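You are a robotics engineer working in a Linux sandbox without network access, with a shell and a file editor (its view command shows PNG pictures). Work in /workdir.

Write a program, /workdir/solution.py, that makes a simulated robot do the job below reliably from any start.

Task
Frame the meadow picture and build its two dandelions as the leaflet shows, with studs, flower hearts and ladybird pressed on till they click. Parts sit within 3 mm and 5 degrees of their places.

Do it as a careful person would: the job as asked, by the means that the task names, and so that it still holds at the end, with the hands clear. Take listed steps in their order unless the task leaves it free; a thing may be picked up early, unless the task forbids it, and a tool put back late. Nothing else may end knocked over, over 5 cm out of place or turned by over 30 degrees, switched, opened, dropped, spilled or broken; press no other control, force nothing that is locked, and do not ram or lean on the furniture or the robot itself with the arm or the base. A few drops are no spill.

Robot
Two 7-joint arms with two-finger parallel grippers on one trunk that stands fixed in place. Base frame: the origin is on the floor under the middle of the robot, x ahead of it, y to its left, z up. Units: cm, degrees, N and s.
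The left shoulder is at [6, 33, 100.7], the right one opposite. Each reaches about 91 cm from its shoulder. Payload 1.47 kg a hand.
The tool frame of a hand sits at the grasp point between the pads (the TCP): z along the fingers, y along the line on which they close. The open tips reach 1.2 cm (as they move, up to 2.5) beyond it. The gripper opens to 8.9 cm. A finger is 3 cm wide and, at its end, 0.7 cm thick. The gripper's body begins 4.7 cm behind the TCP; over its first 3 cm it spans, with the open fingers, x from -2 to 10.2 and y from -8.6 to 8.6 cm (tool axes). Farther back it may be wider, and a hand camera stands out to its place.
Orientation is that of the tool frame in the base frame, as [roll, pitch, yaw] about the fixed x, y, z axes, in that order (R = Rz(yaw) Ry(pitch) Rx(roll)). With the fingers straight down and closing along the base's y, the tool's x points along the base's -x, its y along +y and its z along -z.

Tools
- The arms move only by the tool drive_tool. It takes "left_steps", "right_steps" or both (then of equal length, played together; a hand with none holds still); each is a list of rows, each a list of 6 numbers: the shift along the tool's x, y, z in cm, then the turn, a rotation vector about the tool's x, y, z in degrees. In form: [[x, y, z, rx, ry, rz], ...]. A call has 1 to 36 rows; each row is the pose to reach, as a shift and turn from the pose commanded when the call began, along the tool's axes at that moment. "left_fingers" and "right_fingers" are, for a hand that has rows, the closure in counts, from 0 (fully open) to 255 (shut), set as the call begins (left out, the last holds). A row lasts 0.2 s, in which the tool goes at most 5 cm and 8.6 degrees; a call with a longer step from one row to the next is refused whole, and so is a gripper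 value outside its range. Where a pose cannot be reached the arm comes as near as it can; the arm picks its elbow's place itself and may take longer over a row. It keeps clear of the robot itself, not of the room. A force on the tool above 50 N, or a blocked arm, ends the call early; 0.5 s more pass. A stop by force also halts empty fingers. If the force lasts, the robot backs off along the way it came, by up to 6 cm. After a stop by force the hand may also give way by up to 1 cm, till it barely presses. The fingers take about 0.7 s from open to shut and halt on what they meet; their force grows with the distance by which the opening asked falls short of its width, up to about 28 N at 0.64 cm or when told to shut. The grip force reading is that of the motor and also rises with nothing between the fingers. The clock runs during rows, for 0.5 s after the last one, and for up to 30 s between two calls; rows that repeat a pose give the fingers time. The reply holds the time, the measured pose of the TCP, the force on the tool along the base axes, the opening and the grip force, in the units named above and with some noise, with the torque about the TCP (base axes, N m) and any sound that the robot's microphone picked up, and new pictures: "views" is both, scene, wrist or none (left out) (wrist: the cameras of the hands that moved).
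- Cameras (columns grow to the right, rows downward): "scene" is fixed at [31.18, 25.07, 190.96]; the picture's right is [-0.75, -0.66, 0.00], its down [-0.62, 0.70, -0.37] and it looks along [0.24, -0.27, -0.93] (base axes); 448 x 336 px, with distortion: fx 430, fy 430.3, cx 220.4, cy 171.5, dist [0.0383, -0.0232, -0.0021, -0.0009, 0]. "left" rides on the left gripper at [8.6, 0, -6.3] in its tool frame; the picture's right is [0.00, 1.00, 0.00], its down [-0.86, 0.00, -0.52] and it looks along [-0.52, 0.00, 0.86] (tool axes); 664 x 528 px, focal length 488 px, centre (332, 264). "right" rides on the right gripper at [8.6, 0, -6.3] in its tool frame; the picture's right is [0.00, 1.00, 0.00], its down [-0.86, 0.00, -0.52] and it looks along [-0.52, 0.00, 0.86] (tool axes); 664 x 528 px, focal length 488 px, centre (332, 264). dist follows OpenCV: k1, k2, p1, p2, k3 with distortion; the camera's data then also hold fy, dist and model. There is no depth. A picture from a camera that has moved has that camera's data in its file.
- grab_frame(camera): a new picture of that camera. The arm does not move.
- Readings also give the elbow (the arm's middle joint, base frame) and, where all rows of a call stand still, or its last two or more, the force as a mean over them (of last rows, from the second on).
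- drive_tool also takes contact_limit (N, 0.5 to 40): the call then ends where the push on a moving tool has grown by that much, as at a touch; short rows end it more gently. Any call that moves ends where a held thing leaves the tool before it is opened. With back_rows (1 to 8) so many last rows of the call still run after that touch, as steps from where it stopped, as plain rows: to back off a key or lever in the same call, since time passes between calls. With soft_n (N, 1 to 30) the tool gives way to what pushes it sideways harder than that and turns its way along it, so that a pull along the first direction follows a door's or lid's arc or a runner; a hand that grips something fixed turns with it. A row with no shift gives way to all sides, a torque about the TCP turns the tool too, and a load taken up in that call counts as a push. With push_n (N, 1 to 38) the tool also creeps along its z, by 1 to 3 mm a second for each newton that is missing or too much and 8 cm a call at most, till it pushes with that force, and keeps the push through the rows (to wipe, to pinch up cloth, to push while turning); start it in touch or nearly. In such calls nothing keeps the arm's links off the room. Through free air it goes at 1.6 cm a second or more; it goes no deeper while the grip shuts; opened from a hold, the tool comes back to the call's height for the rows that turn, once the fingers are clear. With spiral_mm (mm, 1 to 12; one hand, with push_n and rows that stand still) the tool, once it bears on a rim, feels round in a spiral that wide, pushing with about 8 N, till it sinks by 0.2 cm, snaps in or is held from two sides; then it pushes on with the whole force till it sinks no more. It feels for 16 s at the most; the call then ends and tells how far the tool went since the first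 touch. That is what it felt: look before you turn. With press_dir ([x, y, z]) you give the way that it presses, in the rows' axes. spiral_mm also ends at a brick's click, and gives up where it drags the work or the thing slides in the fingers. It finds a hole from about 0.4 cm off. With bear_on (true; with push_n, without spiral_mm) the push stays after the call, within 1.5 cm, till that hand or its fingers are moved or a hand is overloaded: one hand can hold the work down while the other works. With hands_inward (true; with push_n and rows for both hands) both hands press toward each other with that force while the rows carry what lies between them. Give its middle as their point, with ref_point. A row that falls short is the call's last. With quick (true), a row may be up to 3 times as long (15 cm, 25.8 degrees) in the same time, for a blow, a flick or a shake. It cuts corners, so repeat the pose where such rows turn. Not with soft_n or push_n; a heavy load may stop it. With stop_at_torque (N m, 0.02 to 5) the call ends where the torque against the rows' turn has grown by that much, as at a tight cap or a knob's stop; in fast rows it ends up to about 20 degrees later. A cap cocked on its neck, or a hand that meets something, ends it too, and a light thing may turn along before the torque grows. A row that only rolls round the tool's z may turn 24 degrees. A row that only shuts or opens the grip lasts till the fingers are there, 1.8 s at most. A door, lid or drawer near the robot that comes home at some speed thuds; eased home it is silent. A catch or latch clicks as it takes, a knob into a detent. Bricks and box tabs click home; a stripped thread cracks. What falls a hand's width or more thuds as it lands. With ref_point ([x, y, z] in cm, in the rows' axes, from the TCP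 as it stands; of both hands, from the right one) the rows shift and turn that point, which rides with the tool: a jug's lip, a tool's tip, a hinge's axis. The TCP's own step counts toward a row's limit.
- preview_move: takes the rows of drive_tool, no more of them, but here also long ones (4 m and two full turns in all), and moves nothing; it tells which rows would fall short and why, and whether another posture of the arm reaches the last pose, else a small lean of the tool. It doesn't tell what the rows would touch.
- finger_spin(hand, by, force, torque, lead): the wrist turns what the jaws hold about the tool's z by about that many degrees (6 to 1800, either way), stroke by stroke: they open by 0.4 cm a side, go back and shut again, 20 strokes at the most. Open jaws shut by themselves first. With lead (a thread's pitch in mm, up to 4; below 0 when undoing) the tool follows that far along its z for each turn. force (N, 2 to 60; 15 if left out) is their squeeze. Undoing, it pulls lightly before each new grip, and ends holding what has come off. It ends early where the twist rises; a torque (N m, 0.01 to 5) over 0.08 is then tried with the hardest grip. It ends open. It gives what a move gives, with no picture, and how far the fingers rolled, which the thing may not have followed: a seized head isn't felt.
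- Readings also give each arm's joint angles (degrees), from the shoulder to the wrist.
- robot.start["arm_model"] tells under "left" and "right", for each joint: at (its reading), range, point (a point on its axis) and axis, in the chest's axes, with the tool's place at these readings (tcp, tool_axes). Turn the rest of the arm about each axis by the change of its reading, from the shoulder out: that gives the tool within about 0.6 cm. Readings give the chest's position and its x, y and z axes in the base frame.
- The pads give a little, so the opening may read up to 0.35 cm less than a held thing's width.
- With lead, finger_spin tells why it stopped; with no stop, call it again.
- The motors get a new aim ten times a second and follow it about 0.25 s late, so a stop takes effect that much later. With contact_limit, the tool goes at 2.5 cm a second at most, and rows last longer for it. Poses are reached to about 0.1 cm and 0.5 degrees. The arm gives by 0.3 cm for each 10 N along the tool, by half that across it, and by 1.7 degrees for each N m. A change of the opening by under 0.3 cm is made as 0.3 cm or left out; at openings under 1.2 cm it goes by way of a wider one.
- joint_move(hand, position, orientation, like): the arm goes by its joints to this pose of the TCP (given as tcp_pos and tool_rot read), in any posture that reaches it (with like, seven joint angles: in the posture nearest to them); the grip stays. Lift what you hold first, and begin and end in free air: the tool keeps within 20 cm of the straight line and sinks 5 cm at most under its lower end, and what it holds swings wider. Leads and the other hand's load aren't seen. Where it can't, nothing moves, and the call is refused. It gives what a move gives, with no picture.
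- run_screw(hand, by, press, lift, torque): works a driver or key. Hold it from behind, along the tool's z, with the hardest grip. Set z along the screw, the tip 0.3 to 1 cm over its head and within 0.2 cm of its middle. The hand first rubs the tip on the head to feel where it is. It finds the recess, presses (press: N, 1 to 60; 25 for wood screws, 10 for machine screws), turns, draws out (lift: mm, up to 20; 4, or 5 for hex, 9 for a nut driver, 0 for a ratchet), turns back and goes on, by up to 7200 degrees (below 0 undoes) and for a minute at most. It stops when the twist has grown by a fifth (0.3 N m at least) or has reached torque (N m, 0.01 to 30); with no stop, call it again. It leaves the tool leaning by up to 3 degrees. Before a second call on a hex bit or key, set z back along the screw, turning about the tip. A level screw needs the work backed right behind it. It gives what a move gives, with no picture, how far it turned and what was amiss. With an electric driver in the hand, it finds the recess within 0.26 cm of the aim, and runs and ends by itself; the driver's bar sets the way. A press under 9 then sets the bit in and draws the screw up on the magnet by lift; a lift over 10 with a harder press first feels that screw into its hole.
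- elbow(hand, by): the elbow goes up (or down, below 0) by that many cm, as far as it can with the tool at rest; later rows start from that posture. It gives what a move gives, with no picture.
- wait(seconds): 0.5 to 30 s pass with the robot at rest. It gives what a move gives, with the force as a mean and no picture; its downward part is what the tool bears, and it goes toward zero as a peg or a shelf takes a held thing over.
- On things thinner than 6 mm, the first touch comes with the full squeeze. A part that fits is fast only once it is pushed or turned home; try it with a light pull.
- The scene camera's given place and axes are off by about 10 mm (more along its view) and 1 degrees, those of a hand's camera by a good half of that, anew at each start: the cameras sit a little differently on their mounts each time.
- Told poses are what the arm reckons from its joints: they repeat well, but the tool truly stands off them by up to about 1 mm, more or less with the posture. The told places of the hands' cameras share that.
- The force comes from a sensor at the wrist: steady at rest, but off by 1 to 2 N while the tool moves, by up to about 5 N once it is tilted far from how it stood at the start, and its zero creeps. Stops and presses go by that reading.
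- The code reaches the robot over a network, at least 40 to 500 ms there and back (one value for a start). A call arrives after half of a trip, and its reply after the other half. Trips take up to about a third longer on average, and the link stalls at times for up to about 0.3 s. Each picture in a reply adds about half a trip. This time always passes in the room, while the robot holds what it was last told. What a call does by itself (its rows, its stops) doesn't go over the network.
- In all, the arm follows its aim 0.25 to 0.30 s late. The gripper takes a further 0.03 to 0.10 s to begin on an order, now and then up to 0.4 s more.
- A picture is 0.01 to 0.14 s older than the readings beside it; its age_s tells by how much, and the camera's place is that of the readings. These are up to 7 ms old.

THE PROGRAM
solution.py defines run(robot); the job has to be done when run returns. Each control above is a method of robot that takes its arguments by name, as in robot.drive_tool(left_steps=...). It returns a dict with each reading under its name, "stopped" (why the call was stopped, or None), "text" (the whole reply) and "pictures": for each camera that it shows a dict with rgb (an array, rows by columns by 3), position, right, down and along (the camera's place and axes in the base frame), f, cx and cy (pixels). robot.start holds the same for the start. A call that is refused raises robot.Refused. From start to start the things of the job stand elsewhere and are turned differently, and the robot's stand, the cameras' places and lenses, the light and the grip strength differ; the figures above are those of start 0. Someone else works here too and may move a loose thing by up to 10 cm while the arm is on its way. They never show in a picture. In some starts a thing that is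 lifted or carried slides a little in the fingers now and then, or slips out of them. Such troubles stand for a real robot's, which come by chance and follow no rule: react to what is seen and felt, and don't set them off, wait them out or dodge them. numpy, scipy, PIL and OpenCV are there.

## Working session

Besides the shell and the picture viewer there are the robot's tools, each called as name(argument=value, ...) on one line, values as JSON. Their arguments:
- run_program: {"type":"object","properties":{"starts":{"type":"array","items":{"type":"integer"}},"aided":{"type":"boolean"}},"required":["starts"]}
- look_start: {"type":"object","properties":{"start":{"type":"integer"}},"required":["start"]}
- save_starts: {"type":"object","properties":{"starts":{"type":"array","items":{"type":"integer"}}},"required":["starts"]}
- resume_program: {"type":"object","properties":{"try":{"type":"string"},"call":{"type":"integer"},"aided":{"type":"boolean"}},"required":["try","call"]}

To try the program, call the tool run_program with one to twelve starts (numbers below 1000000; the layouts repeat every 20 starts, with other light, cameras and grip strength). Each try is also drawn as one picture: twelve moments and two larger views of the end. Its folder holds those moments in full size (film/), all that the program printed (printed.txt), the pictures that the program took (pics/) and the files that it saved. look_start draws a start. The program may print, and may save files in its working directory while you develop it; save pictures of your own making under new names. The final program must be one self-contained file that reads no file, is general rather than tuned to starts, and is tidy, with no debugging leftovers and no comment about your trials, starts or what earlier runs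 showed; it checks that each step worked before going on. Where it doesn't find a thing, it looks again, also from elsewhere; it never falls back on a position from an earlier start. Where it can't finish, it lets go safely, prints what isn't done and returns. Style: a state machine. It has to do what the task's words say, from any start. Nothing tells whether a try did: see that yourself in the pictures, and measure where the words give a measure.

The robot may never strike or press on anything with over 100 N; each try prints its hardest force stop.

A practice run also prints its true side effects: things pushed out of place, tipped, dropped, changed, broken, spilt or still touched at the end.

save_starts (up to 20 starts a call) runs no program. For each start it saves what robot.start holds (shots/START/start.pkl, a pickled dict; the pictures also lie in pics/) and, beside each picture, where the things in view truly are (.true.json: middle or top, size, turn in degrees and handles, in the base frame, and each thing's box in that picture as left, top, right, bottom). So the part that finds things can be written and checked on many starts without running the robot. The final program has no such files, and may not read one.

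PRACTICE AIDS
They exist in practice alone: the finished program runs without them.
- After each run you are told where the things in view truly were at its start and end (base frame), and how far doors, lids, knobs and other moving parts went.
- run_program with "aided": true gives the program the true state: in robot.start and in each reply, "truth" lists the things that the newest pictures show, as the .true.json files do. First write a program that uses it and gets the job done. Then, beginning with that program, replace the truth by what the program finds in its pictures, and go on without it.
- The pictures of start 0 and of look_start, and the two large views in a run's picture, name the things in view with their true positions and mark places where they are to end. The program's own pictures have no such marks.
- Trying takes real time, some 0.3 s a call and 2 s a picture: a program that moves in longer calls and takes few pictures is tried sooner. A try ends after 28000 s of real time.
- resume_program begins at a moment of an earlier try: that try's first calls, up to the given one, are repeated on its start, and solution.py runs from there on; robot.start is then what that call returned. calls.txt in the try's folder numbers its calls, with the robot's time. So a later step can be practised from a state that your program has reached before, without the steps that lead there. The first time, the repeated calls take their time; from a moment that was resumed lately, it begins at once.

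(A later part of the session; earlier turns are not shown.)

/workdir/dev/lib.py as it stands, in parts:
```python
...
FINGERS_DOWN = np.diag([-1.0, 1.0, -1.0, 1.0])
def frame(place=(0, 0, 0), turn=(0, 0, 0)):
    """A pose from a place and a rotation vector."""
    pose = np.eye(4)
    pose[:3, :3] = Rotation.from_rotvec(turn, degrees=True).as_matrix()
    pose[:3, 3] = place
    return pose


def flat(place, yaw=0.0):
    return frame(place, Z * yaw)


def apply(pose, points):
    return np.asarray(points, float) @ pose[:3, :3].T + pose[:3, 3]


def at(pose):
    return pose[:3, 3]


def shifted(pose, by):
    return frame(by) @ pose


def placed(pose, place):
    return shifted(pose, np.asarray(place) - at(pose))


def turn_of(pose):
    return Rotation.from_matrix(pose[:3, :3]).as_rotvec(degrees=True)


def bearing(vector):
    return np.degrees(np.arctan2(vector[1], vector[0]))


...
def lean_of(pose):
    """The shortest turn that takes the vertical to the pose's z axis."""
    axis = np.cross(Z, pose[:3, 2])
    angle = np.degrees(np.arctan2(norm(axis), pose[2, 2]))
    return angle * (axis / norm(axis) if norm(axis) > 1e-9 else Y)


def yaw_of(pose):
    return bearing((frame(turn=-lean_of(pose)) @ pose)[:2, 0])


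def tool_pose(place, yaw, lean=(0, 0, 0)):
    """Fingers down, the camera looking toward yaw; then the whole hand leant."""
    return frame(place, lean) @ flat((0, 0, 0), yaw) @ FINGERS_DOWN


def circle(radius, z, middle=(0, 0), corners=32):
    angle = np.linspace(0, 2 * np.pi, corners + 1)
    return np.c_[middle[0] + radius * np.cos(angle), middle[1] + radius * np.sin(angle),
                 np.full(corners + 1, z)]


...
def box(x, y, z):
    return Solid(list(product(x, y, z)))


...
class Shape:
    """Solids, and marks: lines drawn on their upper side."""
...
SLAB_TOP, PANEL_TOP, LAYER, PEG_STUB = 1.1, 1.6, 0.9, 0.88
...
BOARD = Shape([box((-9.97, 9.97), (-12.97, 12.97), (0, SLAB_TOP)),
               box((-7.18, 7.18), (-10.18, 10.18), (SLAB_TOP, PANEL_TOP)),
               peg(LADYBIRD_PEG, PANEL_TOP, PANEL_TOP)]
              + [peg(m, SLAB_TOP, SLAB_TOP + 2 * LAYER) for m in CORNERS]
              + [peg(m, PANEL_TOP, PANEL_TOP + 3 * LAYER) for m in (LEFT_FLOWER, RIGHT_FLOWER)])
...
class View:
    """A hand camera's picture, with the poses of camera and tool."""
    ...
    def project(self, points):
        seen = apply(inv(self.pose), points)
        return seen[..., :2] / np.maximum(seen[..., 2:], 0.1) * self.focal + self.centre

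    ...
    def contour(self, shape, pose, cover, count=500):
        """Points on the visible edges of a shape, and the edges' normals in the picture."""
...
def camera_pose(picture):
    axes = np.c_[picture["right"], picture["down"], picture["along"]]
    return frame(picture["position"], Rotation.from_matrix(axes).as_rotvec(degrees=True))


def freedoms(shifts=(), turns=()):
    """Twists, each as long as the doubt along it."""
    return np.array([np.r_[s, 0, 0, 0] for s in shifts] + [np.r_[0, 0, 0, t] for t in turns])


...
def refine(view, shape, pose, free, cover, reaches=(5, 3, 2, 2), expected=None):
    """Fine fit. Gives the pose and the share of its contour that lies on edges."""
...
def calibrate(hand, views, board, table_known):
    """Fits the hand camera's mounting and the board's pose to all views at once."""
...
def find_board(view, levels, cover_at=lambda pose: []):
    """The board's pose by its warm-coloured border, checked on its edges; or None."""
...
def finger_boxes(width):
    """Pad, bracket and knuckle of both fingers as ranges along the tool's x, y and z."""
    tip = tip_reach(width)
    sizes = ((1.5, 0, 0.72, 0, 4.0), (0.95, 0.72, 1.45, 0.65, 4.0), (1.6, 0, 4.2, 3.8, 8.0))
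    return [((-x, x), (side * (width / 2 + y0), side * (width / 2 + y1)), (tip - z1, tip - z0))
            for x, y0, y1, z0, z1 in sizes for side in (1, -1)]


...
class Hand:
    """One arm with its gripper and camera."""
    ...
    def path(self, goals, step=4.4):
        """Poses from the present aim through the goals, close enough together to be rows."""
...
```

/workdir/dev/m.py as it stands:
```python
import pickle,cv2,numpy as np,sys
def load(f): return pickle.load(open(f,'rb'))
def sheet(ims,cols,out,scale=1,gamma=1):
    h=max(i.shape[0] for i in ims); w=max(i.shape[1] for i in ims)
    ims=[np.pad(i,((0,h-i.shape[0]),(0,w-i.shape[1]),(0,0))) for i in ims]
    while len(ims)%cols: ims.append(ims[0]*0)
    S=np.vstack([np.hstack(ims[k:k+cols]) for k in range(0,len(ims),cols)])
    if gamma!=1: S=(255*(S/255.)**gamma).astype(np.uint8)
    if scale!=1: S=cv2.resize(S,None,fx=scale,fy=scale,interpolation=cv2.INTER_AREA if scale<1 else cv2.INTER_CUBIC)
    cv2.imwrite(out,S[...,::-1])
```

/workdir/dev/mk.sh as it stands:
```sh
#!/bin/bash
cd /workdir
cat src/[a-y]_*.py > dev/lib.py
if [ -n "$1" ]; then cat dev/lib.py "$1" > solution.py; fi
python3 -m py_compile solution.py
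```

View /workdir/runs/010_start0/film.png

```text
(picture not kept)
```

```bash
cd /workdir; cat > dev/t3.py <<'E'
import sys; sys.path.insert(0,'dev')
from lib import *; import pickle,time
from m import sheet
class R: pass
ims=[]
for i in range(20):
    r=R(); r.start=pickle.load(open(f'shots/{i}/start.pkl','rb'))
    p=r.start['pictures']['scene']
    if p['along'][2]<-0.6: continue
    print(i,p['position'],p['along'])
    im=cv2.resize(np.asarray(p['rgb'],np.uint8),None,fx=3,fy=3,interpolation=cv2.INTER_CUBIC)
    im=(255*(im/255.)**0.6).astype(np.uint8)
    C=camera_pose(p)
    for n in ('left','right'):
        h=Hand(r,n)
        for b in finger_boxes(8.9)+[((-3.8,3.8),(-6.5,6.5),(-17,-8)),((6.5,13),(-2.5,2.5),(-11,-4.7))]:
            S=box(*b)
            for e in S.ends:
                q=apply(inv(C),apply(h.pose,e)); u=(q[:,:2]/q[:,2:]*p['f']+[p['cx'],p['cy']]+.5)*3
                cv2.line(im,tuple(u[0].astype(int)),tuple(u[1].astype(int)),(0,255,0),1)
    ims.append(im[:620,400:])
sheet(ims[:4],2,'v/s1.png',1)
E
python3 dev/t3.py
```

```text
1 [  1.29  74.24 118.25] [ 0.6057 -0.7006 -0.3772]
4 [  2.64 134.8  174.99] [ 0.3715 -0.7545 -0.5411]
8 [ 20.28  88.43 119.77] [ 0.3468 -0.8423 -0.4125]
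11 [ 15.1   65.63 123.07] [ 0.4335 -0.7749 -0.4599]
12 [ 11.4   68.62 111.29] [ 0.4385 -0.8389 -0.3224]
```

View /workdir/v/s1.png

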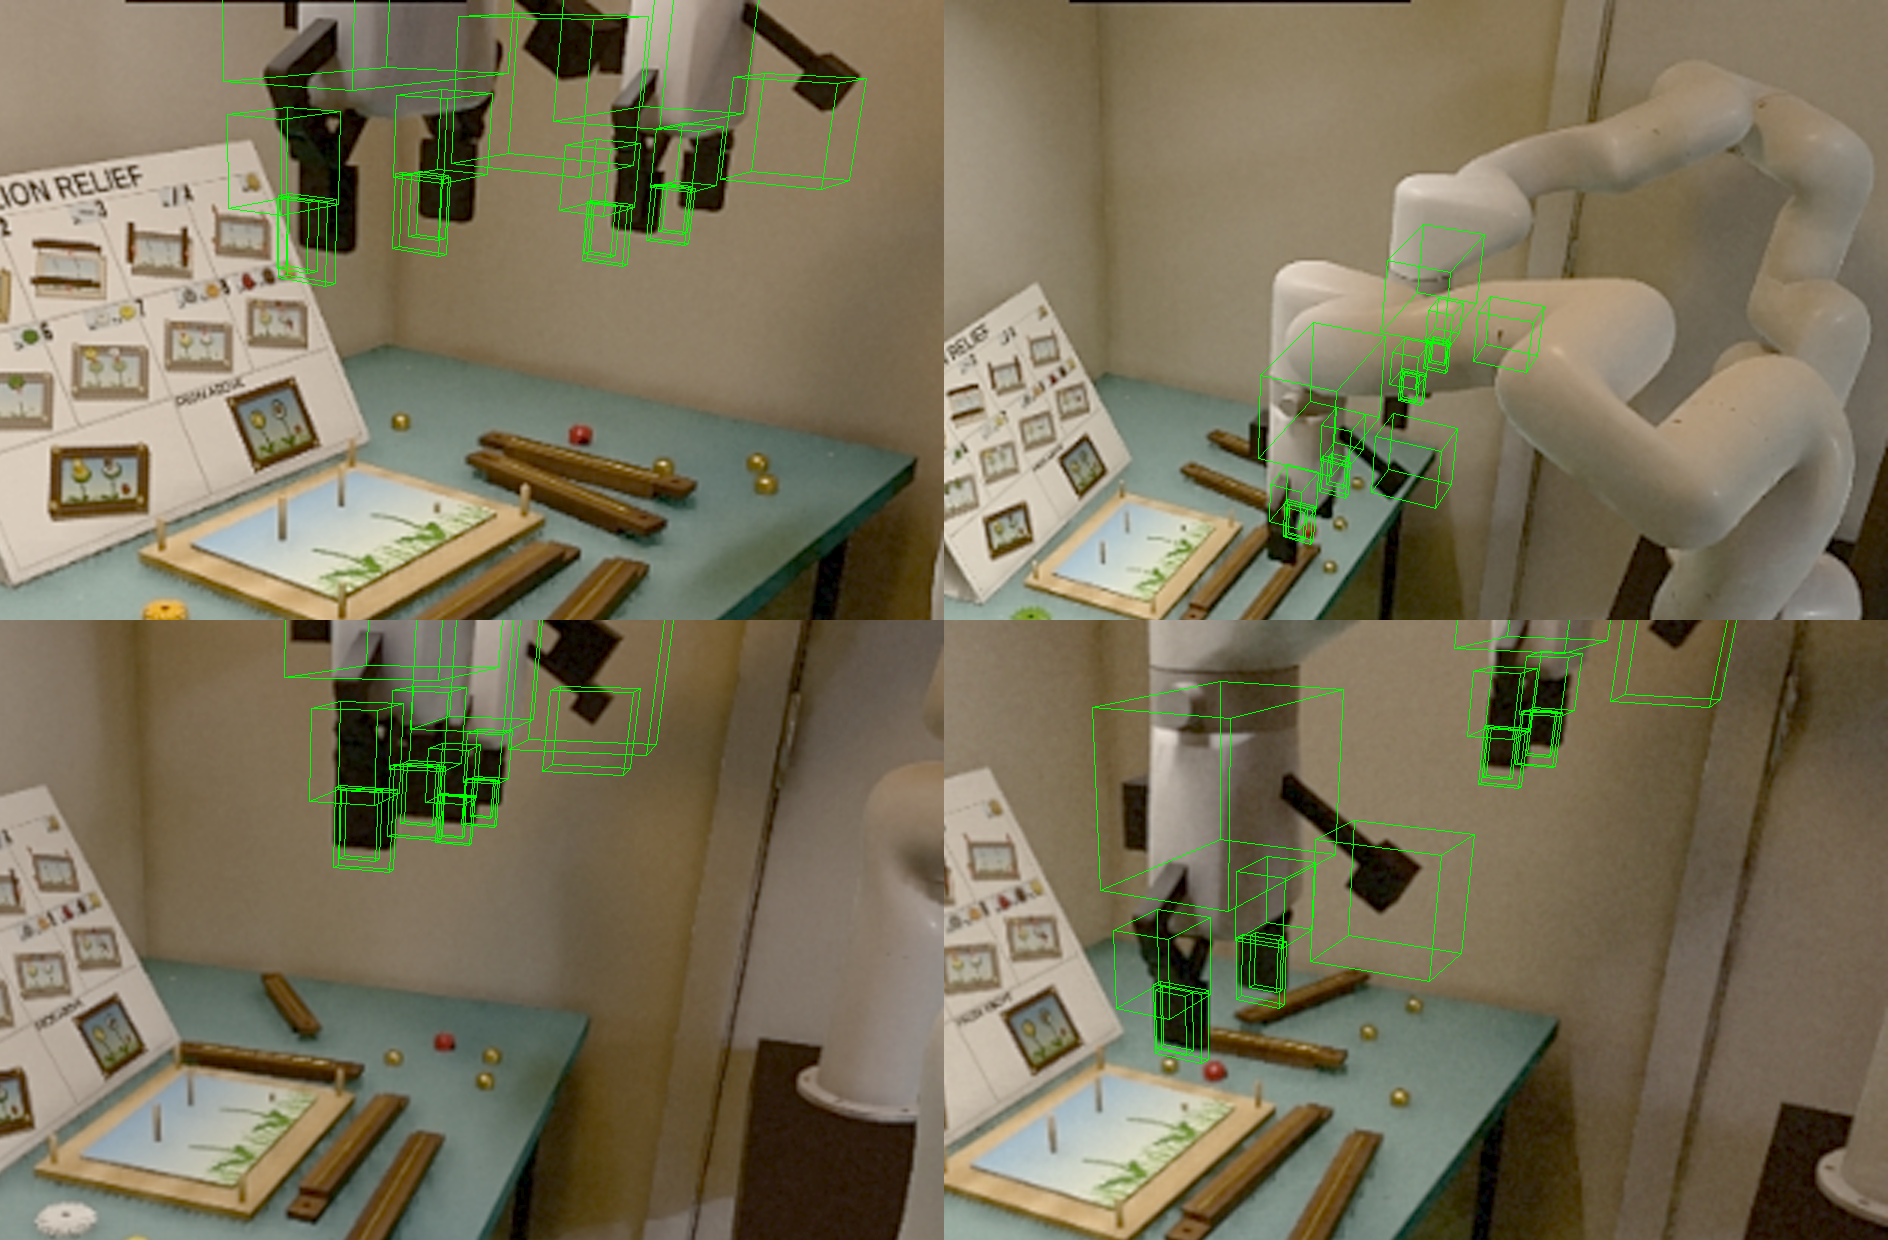

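```bash
cd /workdir; cat > src/d_hand.py <<'E'

# ---------------------------------------------------------------- hands

FULL_OPENING, ARM_LENGTH, HAND_LENGTH, WRIST_OFFSET = 8.9, 62.4, 24.65, 7.6


class Trouble(Exception):
    """A step did not go as it should."""


class Stopped(Trouble):
    """The robot ended a move early."""


def tip_reach(width):
    """How far the fingertips stand beyond the TCP at this opening."""
    return np.sqrt(5.5 ** 2 - (width / 2 - 0.893) ** 2) - 3.004


def finger_boxes(width):
    """Pad, bracket and knuckle of both fingers as ranges along the tool's x, y and z."""
    tip = tip_reach(width)
    sizes = ((1.5, 0, 0.72, 0, 4.0), (0.95, 0.72, 1.45, 0.65, 4.0), (1.6, 0, 4.2, 3.8, 8.0))
    return [((-x, x), (side * (width / 2 + y0), side * (width / 2 + y1)), (tip - z1, tip - z0))
            for x, y0, y1, z0, z1 in sizes for side in (1, -1)]


def finger_shape(width):
    return Shape([box(*ranges) for ranges in finger_boxes(width)])


class Hand:
    """One arm with its gripper and camera."""

    def __init__(self, robot, name):
        self.robot, self.name = robot, name
        self.side = 1 if name == "left" else -1
        self.model = robot.start["arm_model"][name]
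        self.chest = np.array(robot.start["chest position"])
        self.shoulder = self.chest + self.model["point"][0]
        self.read(robot.start)
        self.aim = self.pose
        self.mount = inv(self.pose) @ camera_pose(robot.start["pictures"][name])
        self.camera_error = np.eye(4)
        self.doubt = 0.5

    def read(self, reply):
        turn = Rotation.from_euler("xyz", reply[self.name + "_tool_rot"], degrees=True)
        self.pose = frame(reply[self.name + "_tcp_pos"], turn.as_rotvec(degrees=True))
        self.width = reply[self.name + "_width"]
        self.force = np.array(reply[self.name + "_ft_force"])
        self.joints = np.array(reply[self.name + "_joint angles"])

    def outward(self, place):
        return bearing(np.asarray(place)[:2] - self.shoulder[:2])

    def wind(self, pose):
        """The hand's yaw from the outward direction; the last joint can't pass 0 or 360."""
        return (yaw_of(pose @ FINGERS_DOWN) - self.outward(at(pose))) % 360

    def spare(self, pose):
        """By how many cm the pose is within reach; negative if it is not."""
        if not 16 <= self.wind(pose) <= 344:
            return -100.0
        arm = at(pose) - HAND_LENGTH * pose[:3, 2] - self.shoulder
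        along = arm @ pose[:3, 2]
        stretch = np.hypot(along, norm(arm - along * pose[:3, 2]) - WRIST_OFFSET)
        return min(ARM_LENGTH - stretch, stretch - 20)

    def kinematics(self, joints):
        """The tool's pose at these joint angles, and its rates of change with them."""
        model, pose, screws = self.model, frame(self.chest), []
        for point, axis, angle in zip(model["point"], model["axis"], joints - model["at"]):
            screws.append((apply(pose, point), pose[:3, :3] @ axis))
            pose = pose @ frame(point, np.multiply(axis, angle)) @ frame(np.negative(point))
        axes = Rotation.from_matrix(np.transpose(model["tool_axes"]))
        pose = pose @ frame(model["tcp"], axes.as_rotvec(degrees=True))
        return pose, np.array([np.r_[np.radians(np.cross(axis, at(pose) - point)), axis]
                               for point, axis in screws]).T

    def posture(self, pose):
        """Joint angles for the pose with the elbow up, neither swung in nor out."""
        joints = np.array([-self.side * self.outward(at(pose)), 15, 0, 95, 0, 60,
                           self.side * (self.wind(pose) - 180)])
        for _ in range(8):
            reached, rates = self.kinematics(joints)
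            rates[:, 2] = 0
            miss = np.r_[at(pose) - at(reached), turn_of(pose @ inv(reached))]
            step = np.linalg.solve(rates.T @ rates + 1e-3 * np.eye(7), rates.T @ miss)
            joints += step / max(1, np.abs(step).max() / 25)
        return joints

    def between(self, start, goal, step, turn_step):
        """Poses on the straight way to the goal, turning the way that the last joint can."""
        ends = np.array([np.r_[at(p), self.wind(p) + self.outward(at(p)), lean_of(p @ FINGERS_DOWN)]
                         for p in (start, goal)])
        change = ends[1] - ends[0]
        turn = abs(change[3]) + norm(change[4:])
        count = int(np.ceil(max(norm(change[:3]) / step, turn / turn_step, 1e-3)))
        states = ends[0] + np.outer(np.arange(1, count + 1) / count, change)
        return [tool_pose(state[:3], state[3], state[4:]) for state in states]

    def note(self, reply, goal):
        self.read(reply)
        astray = reply["stopped"] or norm(at(self.pose) - at(goal)) > 0.8
        self.aim = self.pose if astray else goal
        return reply

    def swing(self, goal):
        """Goes through free air by the joints, so that the elbow stays up."""
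        for pose in self.between(self.aim, goal, 20, 400):
            angles = Rotation.from_matrix(pose[:3, :3]).as_euler("xyz", degrees=True)
            reply = self.note(self.robot.joint_move(
                hand=self.name, position=at(pose).tolist(), orientation=angles.tolist(),
                like=self.posture(pose).tolist()), pose)
            if reply["stopped"]:
                raise Stopped(reply["stopped"])

    def drive(self, poses, opening=None, **options):
        """One call of drive_tool through these poses."""
        steps = [inv(self.aim) @ pose for pose in poses]
        options[self.name + "_steps"] = [np.r_[at(s), turn_of(s)].round(4).tolist() for s in steps]
        if opening is not None:
            counts = np.clip(round(255 * (1 - opening / FULL_OPENING)), 0, 255)
            options[self.name + "_fingers"] = int(counts)
        return self.note(self.robot.drive_tool(**options), poses[-1])

    def move(self, goal, opening=None, step=2.5):
        """Goes straight to a goal nearby."""
        reply = self.drive(self.between(self.aim, goal, step, 7), opening)
        if reply["stopped"]:
            raise Stopped(reply["stopped"])

    def feel(self, goal, limit, step=0.4, **options):
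        """Goes straight toward the goal; tells whether it met something on the way."""
        step = max(step, norm(at(goal) - at(self.aim)) / 30)
        reply = self.drive(self.between(self.aim, goal, step, 4), contact_limit=limit, **options)
        return bool(reply["stopped"])

    def grip(self, opening):
        self.drive([self.aim] * 3, opening)

    def look(self):
        return View(self, self.robot.grab_frame(camera=self.name)["pictures"][self.name])

    def viewpoint(self, target, distance, wind):
        """A reachable pose from which the camera looks at the target, or None."""
        outward = self.outward(target)
        axis = flat((0, 0, 0), outward)[:3, 1]
        for lean in range(0, 50, 5):
            pose = tool_pose((0, 0, 0), outward + wind, -lean * axis)
            sight = apply(pose @ self.mount, np.array([0, -0.06, 1]) * distance)
            pose = shifted(pose, target - sight)
            if self.spare(pose) > 0.5:
                return pose
        return None
E
cat > dev/survey_run.py <<'E'

import pickle,time
def run(robot):
    H=[Hand(robot,'right'),Hand(robot,'left')]
    def park(h):
        wind=np.clip(h.wind(h.aim),20,340)
        p=np.array([32,h.side*33,104.]); h.swing(tool_pose(p,h.outward(p)+wind))
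    def dump(v): return dict(rgb=v.rgb,told=v.told,width=v.width,f=v.focal)
    board=None; rec={}
    park(H[1])
    h=H[0]
    for spot in ((62,-5),(62,20),(62,-30)):
        T=h.viewpoint(np.r_[spot,76.],50,330)
        h.swing(T); v=h.look()
        rec['first']=dump(v)
        board=find_board(v,np.arange(64,85,2.5))
        if board is not None: break
    for h in H:
        views=[]; area=[]
        winds=[330,255,180,90] if h.side<0 else [30,105,180,270]
        for k,w in enumerate(winds):
            T=h.viewpoint(at(board),38,w)
            if T is None: print('none',w); continue
            h.swing(T); views.append(h.look())
        t=time.time(); b,miss=calibrate(h,views,board,False); print('cal',at(b).round(2),round(yaw_of(b),2),np.round(miss,2),at(h.camera_error).round(2),turn_of(h.camera_error).round(2))
        spot=apply(b,[-8.7,h.side*5,SLAB_TOP])
        T=tool_pose(spot+Z*(tip_reach(0)+1.5),h.outward(spot)+winds[-1])
        h.swing(shifted(T,Z*8)); h.move(T,opening=0); m=h.feel(shifted(T,-Z*3),3); z=at(h.pose)[2]-tip_reach(0); print('touch',m,z,h.force,h.spare(T))
        h.table=z-SLAB_TOP
        h.move(shifted(T,Z*12),opening=8.9)
        dz=h.table-at(b)[2]
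        h.camera_error=inv(views[0].told)@shifted(views[0].pose,Z*dz)
        b,miss=calibrate(h,views,placed(b,np.r_[at(b)[:2],h.table]),True); print('cal',at(b).round(2),round(yaw_of(b),2),np.round(miss,2),at(h.camera_error).round(2),turn_of(h.camera_error).round(2))
        h.doubt=0; board=b
        for d,yaw in (((-22,0),10),((-17,22),35),((-12,22),80),((-2,33),0)):
            p=at(b)+[d[0],d[1]*h.side,28]
            w=(yaw*h.side-h.outward(p))%360; w=np.clip(w,20,340)
            for lean in range(0,45,5):
                T=tool_pose(p,h.outward(p)+w,-lean*flat((0,0,0),h.outward(p))[:3,1])
                if h.spare(T)>0.5: break
            h.swing(T); area.append(h.look()); print(h.name,d,round(w),lean,h.joints)
        park(h)
        rec[h.name]=dict(err=h.camera_error,mount=h.mount,table=h.table,board=b,views=[dump(v) for v in views+area])
    pickle.dump(rec,open('rec.pkl','wb'))
E
dev/mk.sh dev/survey_run.py
```

```text
(no output)
```

run_program(starts=[0,2,12], aided=true)

```text
start 0: the program ran to its end; ended at 98 s after 52 calls; force stops 0; side effects: none; picture: runs/011_start0/film.png
truly, at the start (base frame, cm): long frame rail middle [46.1, 1.5, 74.9], turned -90.0 degrees; short frame rail middle [78.2, -31.9, 74.9], turned 98.0 degrees; long frame rail middle [52.2, -1.7, 74.9], turned -95.0 degrees; short frame rail middle [59.9, -36.0, 74.9], turned 91.0 degrees; calyx middle [58.3, 29.6, 74.4], turned -48.0 degrees; wide petal ring middle [52.0, 21.1, 74.4], turned -24.0 degrees; small petal ring middle [69.1, 24.2, 74.4], turned 82.0 degrees; calyx middle [76.1, 34.0, 74.4], turned 49.0 degrees; wide petal ring middle [61.0, 20.1, 74.4], turned -55.0 degrees; small petal ring middle [81.2, 26.6, 74.4], turned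 -8.0 degrees; corner stud middle [65.0, -24.3, 74.7], turned -154.0 degrees; corner stud middle [45.5, -31.3, 74.7], turned -47.0 degrees; corner stud middle [45.7, -22.6, 74.7], turned -114.0 degrees; corner stud middle [67.2, -33.1, 74.7], turned 20.0 degrees; flower heart middle [66.8, 39.1, 74.7], turned -75.0 degrees; flower heart middle [45.6, 20.0, 74.7], turned 61.0 degrees
truly, at the end (base frame, cm): long frame rail middle [46.1, 1.5, 74.9], turned -90.0 degrees; short frame rail middle [78.2, -31.9, 74.9], turned 98.0 degrees; long frame rail middle [52.2, -1.7, 74.9], turned -95.0 degrees; short frame rail middle [59.9, -36.0, 74.9], turned 91.0 degrees; calyx middle [58.3, 29.6, 74.4], turned -48.0 degrees; wide petal ring middle [52.0, 21.1, 74.4], turned -24.0 degrees; small petal ring middle [69.1, 24.2, 74.4], turned 82.0 degrees; calyx middle [76.1, 34.0, 74.4], turned 49.0 degrees; wide petal ring middle [61.0, 20.1, 74.4], turned -55.0 degrees; small petal ring middle [81.2, 26.6, 74.4], turned -8.0 degrees; corner stud middle [65.0, -24.3, 74.7], turned -154.0 degrees; corner stud middle [45.5, -31.3, 74.7], turned -47.0 degrees; corner stud middle [45.7, -22.6, 74.7], turned -114.0 degrees; corner stud middle [67.2, -33.1, 74.7], turned 20.0 degrees; flower heart middle [66.8, 39.1, 74.7], turned -75.0 degrees; flower heart middle [45.6, 20.0, 74.7], turned 61.0 degrees
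find_board 0.71 [67.   1.5 74. ] [66.08  1.35 75.36] -0.2 0.98
cal [66.8   1.56 73.91] 0.33 [0.25 0.21 0.16 0.2 ] [0.09 0.31 1.54] [ 0.51  0.25 -0.45]
touch True 75.19697954674943 [-0.1  0.   0.4] 10.000663675679277
cal [66.78  1.55 74.1 ] 0.48 [0.29 0.3  0.2  0.24] [0.07 0.39 1.38] [ 0.51  0.29 -0.6 ]
right (-22, 0) 308 0 [  40.1    7.9    1.7   98.6   -0.3   73.5 -128.1]
right (-17, 22) 309 0 [  26.    -4.3   -9.7  112.9   -0.5   71.4 -128.4]
right (-12, 22) 266 0 [ 12.9   4.9   1.8 102.1  -0.2  73.  -85.4]
right (-2, 33) 340 0 [  -0.5   22.8    2.6   78.1   -1.    79.2 -159.5]
cal [66.95  1.31 74.19] -0.4 [0.19 0.24 0.25 0.18] [ 0.39  0.46 -0.04] [-0.75 -0.15  0.75]
touch True 75.30697954674943 [0.4 0.  0.7] 11.20750545363483
cal [66.94  1.31 74.21] -0.38 [0.19 0.24 0.25 0.19] [ 0.38  0.46 -0.06] [-0.76 -0.14  0.74]
left (-22, 0) 49 0 [  32.6    4.7    6.9  102.4   -0.8   72.9 -130.3]
left (-17, 22) 47 0 [  18.4   -5.5   -5.7  113.9   -0.4   71.5 -132. ]
left (-12, 22) 91 0 [ 16.9   4.   -5.8 103.3   0.2  72.8 -89.2]
left (-2, 33) 340 0 [ -0.2  22.8  -1.5  78.1   0.7  79.  159.3]

start 2: the program ran to its end; ended at 101 s after 55 calls; force stops 0; side effects: none; picture: runs/011_start2/film.png
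truly, at the start (base frame, cm): long frame rail middle [55.6, -4.8, 74.9], turned 90.0 degrees; short frame rail middle [76.2, -22.0, 74.9], turned 7.0 degrees; long frame rail middle [61.5, -2.9, 74.9], turned 92.0 degrees; short frame rail middle [77.2, -27.8, 74.9], turned 0.0 degrees; calyx middle [84.1, 15.5, 74.4], turned -89.0 degrees; wide petal ring middle [60.9, 26.4, 74.4], turned 77.0 degrees; small petal ring middle [61.4, 17.8, 74.4], turned 43.0 degrees; calyx middle [70.5, 32.9, 74.4], turned 150.0 degrees; wide petal ring middle [80.4, 28.4, 74.4], turned 163.0 degrees; small petal ring middle [74.7, 18.5, 74.4], turned 108.0 degrees; corner stud middle [63.1, -31.5, 74.7], turned 44.0 degrees; corner stud middle [76.6, -35.9, 74.7], turned 65.0 degrees; corner stud middle [64.0, -43.1, 74.7], turned 13.0 degrees; corner stud middle [60.3, -20.5, 74.7], turned 154.0 degrees; flower heart middle [54.3, 13.9, 74.7], turned -139.0 degrees; flower heart middle [69.7, 15.6, 74.7], turned -7.0 degrees
truly, at the end (base frame, cm): long frame rail middle [55.6, -4.8, 74.9], turned 90.0 degrees; short frame rail middle [76.2, -22.0, 74.9], turned 7.0 degrees; long frame rail middle [61.5, -2.9, 74.9], turned 92.0 degrees; short frame rail middle [77.2, -27.8, 74.9], turned 0.0 degrees; calyx middle [84.1, 15.5, 74.4], turned -89.0 degrees; wide petal ring middle [60.9, 26.4, 74.4], turned 77.0 degrees; small petal ring middle [61.4, 17.8, 74.4], turned 43.0 degrees; calyx middle [70.5, 32.9, 74.4], turned 150.0 degrees; wide petal ring middle [80.4, 28.4, 74.4], turned 163.0 degrees; small petal ring middle [74.7, 18.5, 74.4], turned 108.0 degrees; corner stud middle [63.1, -31.5, 74.7], turned 44.0 degrees; corner stud middle [76.6, -35.9, 74.7], turned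 65.0 degrees; corner stud middle [64.0, -43.1, 74.7], turned 13.0 degrees; corner stud middle [60.3, -20.5, 74.7], turned 154.0 degrees; flower heart middle [54.3, 13.9, 74.7], turned -139.0 degrees; flower heart middle [69.7, 15.6, 74.7], turned -7.0 degrees
find_board 0.64 [78.  -2.5 71.5] [77.27 -2.39 72.77] -0.1 0.98
cal [76.75 -3.33 73.61] 0.29 [0.39 0.31 0.17 0.3 ] [-0.92 -0.45 -0.92] [-0.36 -0.09 -0.52]
touch True 75.16697954674943 [0.3 0.2 0.1] 3.1333118753546074
cal [76.63 -3.39 74.06] 0.5 [0.5  0.5  0.28 0.37] [-0.94 -0.24 -1.33] [-0.39 -0.05 -0.71]
right (-22, 0) 319 0 [  29.    18.2    2.8   85.    -0.7   76.6 -138.3]
right (-17, 22) 317 0 [ 7.000e+00  1.250e+01  1.000e+00  9.260e+01  1.000e-01  7.490e+01
 -1.369e+02]
right (-12, 22) 273 0 [  7.2  23.2   0.3  77.6   0.   79.2 -92.7]
right (-2, 33) 20 15 [ -1.6  31.7  -1.9  69.3   1.3  64.  159.3]
cal [77.26 -3.47 74.21] 1.15 [0.55 0.34 0.17 0.38] [-0.12  0.13 -0.21] [-0.34 -0.33 -0.9 ]
touch True 75.20697954674942 [-0.3 -0.6  0.6] -0.1288590724400862
cal [77.3  -3.48 74.11] 1.23 [0.55 0.39 0.16 0.35] [-0.14  0.08 -0.12] [-0.34 -0.31 -0.97]
left (-22, 0) 46 0 [  34.9   28.8    2.5   69.3   -1.3   81.9 -132.8]
left (-17, 22) 50 0 [  14.5   16.6    0.6   86.9   -0.3   76.4 -129.7]
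left (-12, 22) 94 0 [ 14.1  28.3  -0.6  69.9   0.1  81.9 -86.5]
left (-2, 33) 20 15 [ 1.000e-01  3.350e+01  4.300e+00  6.640e+01 -2.800e+00  6.500e+01
 -1.585e+02]

start 12: the program ran to its end; ended at 97 s after 53 calls; force stops 0; side effects: none; picture: runs/011_start12/film.png
truly, at the start (base frame, cm): long frame rail middle [41.5, -12.1, 74.9], turned -85.0 degrees; short frame rail middle [60.7, -32.2, 74.9], turned 11.0 degrees; long frame rail middle [47.0, -14.4, 74.9], turned -90.0 degrees; short frame rail middle [68.4, -43.6, 74.9], turned 173.0 degrees; calyx middle [51.4, 13.8, 74.4], turned 174.0 degrees; wide petal ring middle [71.6, 14.5, 74.4], turned -130.0 degrees; small petal ring middle [45.2, 23.9, 74.4], turned -132.0 degrees; calyx middle [61.2, 11.6, 74.4], turned -63.0 degrees; wide petal ring middle [65.5, 24.6, 74.4], turned -110.0 degrees; small petal ring middle [47.8, 4.1, 74.4], turned 81.0 degrees; corner stud middle [48.4, -49.1, 74.7], turned 39.0 degrees; corner stud middle [52.5, -39.2, 74.7], turned -132.0 degrees; corner stud middle [37.2, -36.8, 74.7], turned -84.0 degrees; corner stud middle [47.2, -53.5, 74.7], turned -129.0 degrees; flower heart middle [84.1, 11.4, 74.7], turned -133.0 degrees; flower heart middle [35.8, -5.4, 74.7], turned 141.0 degrees
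truly, at the end (base frame, cm): long frame rail middle [41.5, -12.1, 74.9], turned -85.0 degrees; short frame rail middle [60.7, -32.2, 74.9], turned 11.0 degrees; long frame rail middle [47.0, -14.4, 74.9], turned -90.0 degrees; short frame rail middle [68.4, -43.6, 74.9], turned 173.0 degrees; calyx middle [51.4, 13.8, 74.4], turned 174.0 degrees; wide petal ring middle [71.6, 14.5, 74.4], turned -130.0 degrees; small petal ring middle [45.2, 23.9, 74.4], turned -132.0 degrees; calyx middle [61.2, 11.6, 74.4], turned -63.0 degrees; wide petal ring middle [65.5, 24.6, 74.4], turned -110.0 degrees; small petal ring middle [47.8, 4.1, 74.4], turned 81.0 degrees; corner stud middle [48.4, -49.1, 74.7], turned 39.0 degrees; corner stud middle [52.5, -39.2, 74.7], turned -132.0 degrees; corner stud middle [37.2, -36.8, 74.7], turned -84.0 degrees; corner stud middle [47.2, -53.5, 74.7], turned -129.0 degrees; flower heart middle [84.1, 11.4, 74.7], turned -133.0 degrees; flower heart middle [35.8, -5.4, 74.7], turned 141.0 degrees
find_board 0.56 [ 61.5 -14.   74. ] [ 61.05 -13.75  74.94] 0.1 0.98
cal [ 61.73 -13.45  73.45] 0.26 [0.18 0.18 0.2  0.21] [ 0.18 -0.53  1.57] [-0.32  0.26 -0.13]
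touch True 75.23697954674942 [0.  0.3 0.2] 20.68554038069061
cal [ 61.73 -13.46  74.14] -0.83 [0.17 0.29 0.3  0.23] [ 0.51 -0.19  0.99] [-0.33 -0.3   0.8 ]
right (-22, 0) 320 0 [ 3.020e+01 -1.720e+01 -1.000e-01  1.256e+02 -2.000e-01  7.150e+01
 -1.399e+02]
right (-17, 22) 329 0 [-3.100e+00 -1.730e+01 -3.000e-01  1.257e+02 -1.000e-01  7.160e+01
 -1.485e+02]
right (-12, 22) 283 0 [  -6.8   -7.8    3.5  116.6    0.2   71.3 -103.6]
right (-2, 33) 20 0 [-10.3  15.3  -4.4  88.7   1.2  76.3 159.1]
cal [ 61.89 -13.32  74.09] 1.1 [0.18 0.17 0.15 0.2 ] [-0.19  0.06  0.39] [-0.14  0.01 -0.94]
touch True 75.23697954674942 [-0.2  0.3  0.4] 7.145430572509042
cal [ 61.89 -13.32  74.14] 1.09 [0.19 0.18 0.13 0.19] [-0.19  0.08  0.35] [-0.14  0.02 -0.93]
left (-22, 0) 64 0 [  49.4   19.3    5.5   83.3   -2.    77.3 -115. ]
left (-17, 22) 67 0 [ 3.550e+01 -3.800e+00 -3.600e+00  1.123e+02 -1.000e-01  7.140e+01
 -1.128e+02]
left (-12, 22) 109 0 [ 33.2   4.8  -4.5 102.3   0.5  73.1 -71.3]
left (-2, 33) 20 0 [  12.4   15.4    1.8   88.6   -0.7   75.9 -159.6]
```

```bash
cd /workdir; cat > dev/ld.py <<'E'
import sys; sys.path.insert(0,'/workdir/dev')
from lib import *; import pickle,time,glob,json
from m import sheet,load
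np.set_printoptions(suppress=True,linewidth=200)
class FH:
    def __init__(s,r): s.mount=r['mount']; s.camera_error=r['err'].copy(); s.doubt=0; s.width=8.9
def mkview(h,d):
    h.width=d['width']; T=d['told']
    return View(h,dict(rgb=d['rgb'],f=d['f'],cx=332,cy=264,position=at(T),right=T[:3,0],down=T[:3,1],along=T[:3,2]))
def loadrec(path):
    rec=load(path); out={}
    for n in ('right','left'):
        h=FH(rec[n]); h.name=n; out[n]=(h,[mkview(h,d) for d in rec[n]['views']],rec[n]['board'])
    return out
def draw(v,items,scale=1,gamma=0.8,cover=[]):
    im=(255*(v.rgb/255.)**gamma).astype(np.uint8)
    if scale!=1: im=cv2.resize(im,None,fx=scale,fy=scale,interpolation=cv2.INTER_CUBIC)
    for shape,pose in items:
        p,n=v.contour(shape,pose,cover,900)
        for u in (v.project(p)+.5)*scale-.5: cv2.circle(im,tuple(np.rint(u*16).astype(int)),8,(255,0,255),-1,cv2.LINE_AA,4)
    return im
E
cat > dev/t4.py <<'E'
from ld import *
for st in (0,2,12):
    R=loadrec(f'runs/011_start{st}/rec.pkl')
    for n,(h,V,b) in R.items():
        h.camera_error=np.eye(4)
        b2,miss=calibrate(h,V,b,True)
        print(st,n,at(b2).round(2),round(yaw_of(b2),2),np.round(miss,2),at(h.camera_error).round(2),turn_of(h.camera_error).round(2))
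        b2,miss=calibrate(h,V,b2,True)
        print(st,n,at(b2).round(2),round(yaw_of(b2),2),np.round(miss,2),at(h.camera_error).round(2),turn_of(h.camera_error).round(2))
        for v in V:
            p,s=refine(v,BOARD,b2,freedoms(np.eye(3),[Z]),[],(4,3,2,2))
            print('    ',(at(p)-at(b2)).round(2),round(yaw_of(p)-yaw_of(b2),2),round(s,2))
R=loadrec(f'runs/011_start2/rec.pkl')
sheet([draw(v,[(BOARD,R[n][2])]) for n in R for v in R[n][1]],4,'v/s1.png',0.7)
E
python3 dev/t4.py; cat runs/011_start0/pics/*right.json | head -c 1500
```

```text
0 right [66.78  1.55 74.09] 0.14 [0.24 0.43 0.18 0.3  0.41 0.82 5.29 1.97] [0.09 0.48 1.37] [ 0.65  0.23 -0.24]
0 right [66.78  1.56 74.09] 0.13 [0.24 0.36 0.25 0.33 0.33 0.54 1.42 0.64] [0.21 0.41 1.4 ] [ 0.54  0.05 -0.25]
     [-0.   -0.02  0.03] -0.06 0.88
     [-0.01  0.01 -0.05] -0.07 0.99
     [-0.01  0.   -0.06] -0.04 0.99
     [-0.01 -0.02 -0.05] -0.06 0.86
     [ 0.05  0.01 -0.03] 0.19 0.93
     [ 0.01  0.04 -0.01] 0.19 0.7
     [-0.    0.03 -0.1 ] 0.47 1.0
     [ 0.66  0.6  -1.13] 0.15 1.0
0 left [67.    1.27 74.2 ] -0.72 [1.16 0.84 0.59 0.84 2.77 2.21 1.93] [ 0.24  0.77 -0.02] [-0.22  0.1   0.93]
0 left [67.    1.27 74.19] -0.7 [1.15 0.85 0.6  0.84 2.75 2.2  4.18 2.05] [ 0.23  0.75 -0.  ] [-0.25  0.13  0.91]
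     [-0.07  0.08 -0.05] 0.25 0.98
     [-0.04  0.04 -0.14] 0.22 0.98
     [-0.05 -0.04 -0.08] 0.23 0.98
     [ 0.    0.04 -0.08] 0.32 0.93
     [ 0.02 -0.09  0.09] 0.06 0.47
     [ 0.02 -0.15 -0.05] -0.58 0.54
     [ 0.    0.12 -0.01] -0.54 0.72
     [ 0.23 -0.11 -0.38] -0.2 0.94
2 right [76.69 -3.35 74.05] 0.66 [0.69 1.03 0.64 0.94 1.82 2.15 2.76 2.5 ] [-0.62 -0.09 -1.23] [-0.08 -0.54 -0.82]
2 right [76.69 -3.34 74.03] 0.66 [0.68 1.02 0.62 0.93 1.8  2.2  2.64 2.28] [-0.65 -0.08 -1.23] [-0.05 -0.51 -0.82]
     [ 0.02 -0.07 -0.06] -0.21 0.88
     [-0.02 -0.01 -0.22] -0.12 0.95
     [-0.05  0.01 -0.14] -0.16 0.99
     [-0.02 -0.03 -0.15] -0.27 1.0
     [ 0.33  0.13 -0.22] 0.7 0.87
     [ 0.2   0.12 -0.23] 0.09 0.65
     [-0.    0.14 -0.  ] 0.64 1.0
     [ 0.62  0.35 -0.71] 0.37 0.97
2 left [77.35 -3.53 74.1 ] 0.25 [1.17 0.86 0.34 0.65 1.52 2.05 2.52 2.6 ] [-0.13  0.2  -0.02] [-0.07 -0.32 -0.14]
2 left [77.35 -3.53 74.08] 0.24 [1.16 0.84 0.33 0.64 1.54 2.02 2.62 2.63] [-0.13  0.19 -0.02] [-0.07 -0.34 -0.14]
     [-0.06  0.04 -0.09] -0.19 0.91
     [-0.02  0.07 -0.13] 0.2 0.91
     [-0.01 -0.   -0.04] 0.21 0.99
     [ 0.03  0.01 -0.03] 0.41 0.99
     [ 0.31 -0.09 -0.2 ] -0.58 0.97
     [ 0.17 -0.21 -0.27] -0.39 0.75
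     [-0.   -0.11 -0.05] -0.41 1.0
     [0.09 0.2  0.02] -0.21 0.85
12 right [ 61.74 -13.43  74.14] 0.47 [0.57 0.42 0.45 0.52 1.12 1.11 1.91 0.99] [ 0.3  -0.14  1.01] [-0.21  0.06 -0.26]
12 right [ 61.74 -13.43  74.13] 0.48 [0.57 0.43 0.45 0.52 1.12 1.15 2.22 1.04] [ 0.3  -0.13  1.01] [-0.19  0.06 -0.26]
     [-0.02 -0.05 -0.03] -0.19 0.98
     [-0.02 -0.01 -0.09] -0.17 0.91
     [-0.04  0.01 -0.03] -0.12 0.92
     [ 0.01 -0.04 -0.03] -0.17 0.87
     [ 0.16  0.11 -0.08] 0.44 0.99
     [ 0.06  0.08 -0.08] 0.46 0.78
     [-0.    0.06 -0.05] 0.55 1.0
     [ 0.28  0.18 -0.36] 0.18 0.94
12 left [ 61.9  -13.33  74.13] 0.51 [0.21 0.35 0.16 0.35 0.61 0.69 1.37 0.99] [-0.1   0.18  0.36] [ 0.03 -0.16 -0.46]
12 left [ 61.9  -13.33  74.13] 0.5 [0.21 0.35 0.16 0.35 0.61 0.69 1.44 1.03] [-0.09  0.18  0.36] [ 0.03 -0.16 -0.46]
     [-0.    0.01 -0.01] 0.08 0.9
     [-0.04  0.   -0.01] 0.05 0.96
     [ 0.   -0.01 -0.01] 0.08 0.99
     [-0.02  0.   -0.07] 0.11 0.88
     [ 0.12 -0.05 -0.07] -0.23 0.97
     [ 0.1  -0.06 -0.13] -0.18 0.7
     [ 0.   -0.05 -0.08] -0.25 1.0
     [ 0.14 -0.03 -0.14] 0.08 0.98
{"position": [27.9, -14.26, 114.71], "right": [0.0004, 1.0, -0.0], "down": [0.8556, -0.0003, 0.5176], "along": [0.5176, -0.0002, -0.8556], "f": 488.1, "cx": 332.0, "cy": 264.0, "age_s": 0.036}{"position": [38.64, -3.54, 120.3], "right": [0.0592, 0.9983, -0.002], "down": [0.8525, -0.0495, 0.5205], "along": [0.5195, -0.0324, -0.8539], "f": 488.1, "cx": 332.0, "cy": 264.0, "age_s": 0.022}{"position": [48.35, 1.46, 109.03], "right": [0.0076, 1.0, -0.0022], "down": [0.8562, -0.0053, 0.5166], "along": [0.5165, -0.0058, -0.8562], "f": 488.1, "cx": 332.0, "cy": 264.0, "age_s": 0.032}{"position": [56.44, 15.66, 109.34], "right": [0.9541, 0.2464, 0.1705], "down": [0.1413, -0.8719, 0.469], "along":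 [0.2642, -0.4233, -0.8666], "f": 488.1, "cx": 332.0, "cy": 264.0, "age_s": 0.038}{"position": [70.64, 3.97, 113.11], "right": [0.4938, -0.8695, 0.0004], "down": [-0.8535, -0.4846, 0.1915], "along": [-0.1664, -0.0949, -0.9815], "f": 488.1, "cx": 332.0, "cy": 264.0, "age_s": 0.034}{"position": [69.98, -16.98, 108.52], "right": [-0.8549, -0.4899, -0.1709], "down": [-0.5019, 0.6973, 0.5116], "along": [-0.1315, 0.5232, -0.842], "f": 488.1, "cx": 332.0, "cy": 264.0, "age_s": 0.044}{"position": [36.33, 3.05, 108.31], "right": [0.1752, 0.9845, 0.0007], "down": [0.8416, -0.1501, 0.5188], "along": [0.5108, -0.0903, -0.8549], "f": 488.1, "cx": 332.0, "cy": 264.0, "age_s": 0.015}{"position": [42.79, -15.39, 108.32], "right": [0.5751, 0.8181, 0.001], "down": [0.7009, -0.4933, 0.5152], "along": [0.422, -0.
```

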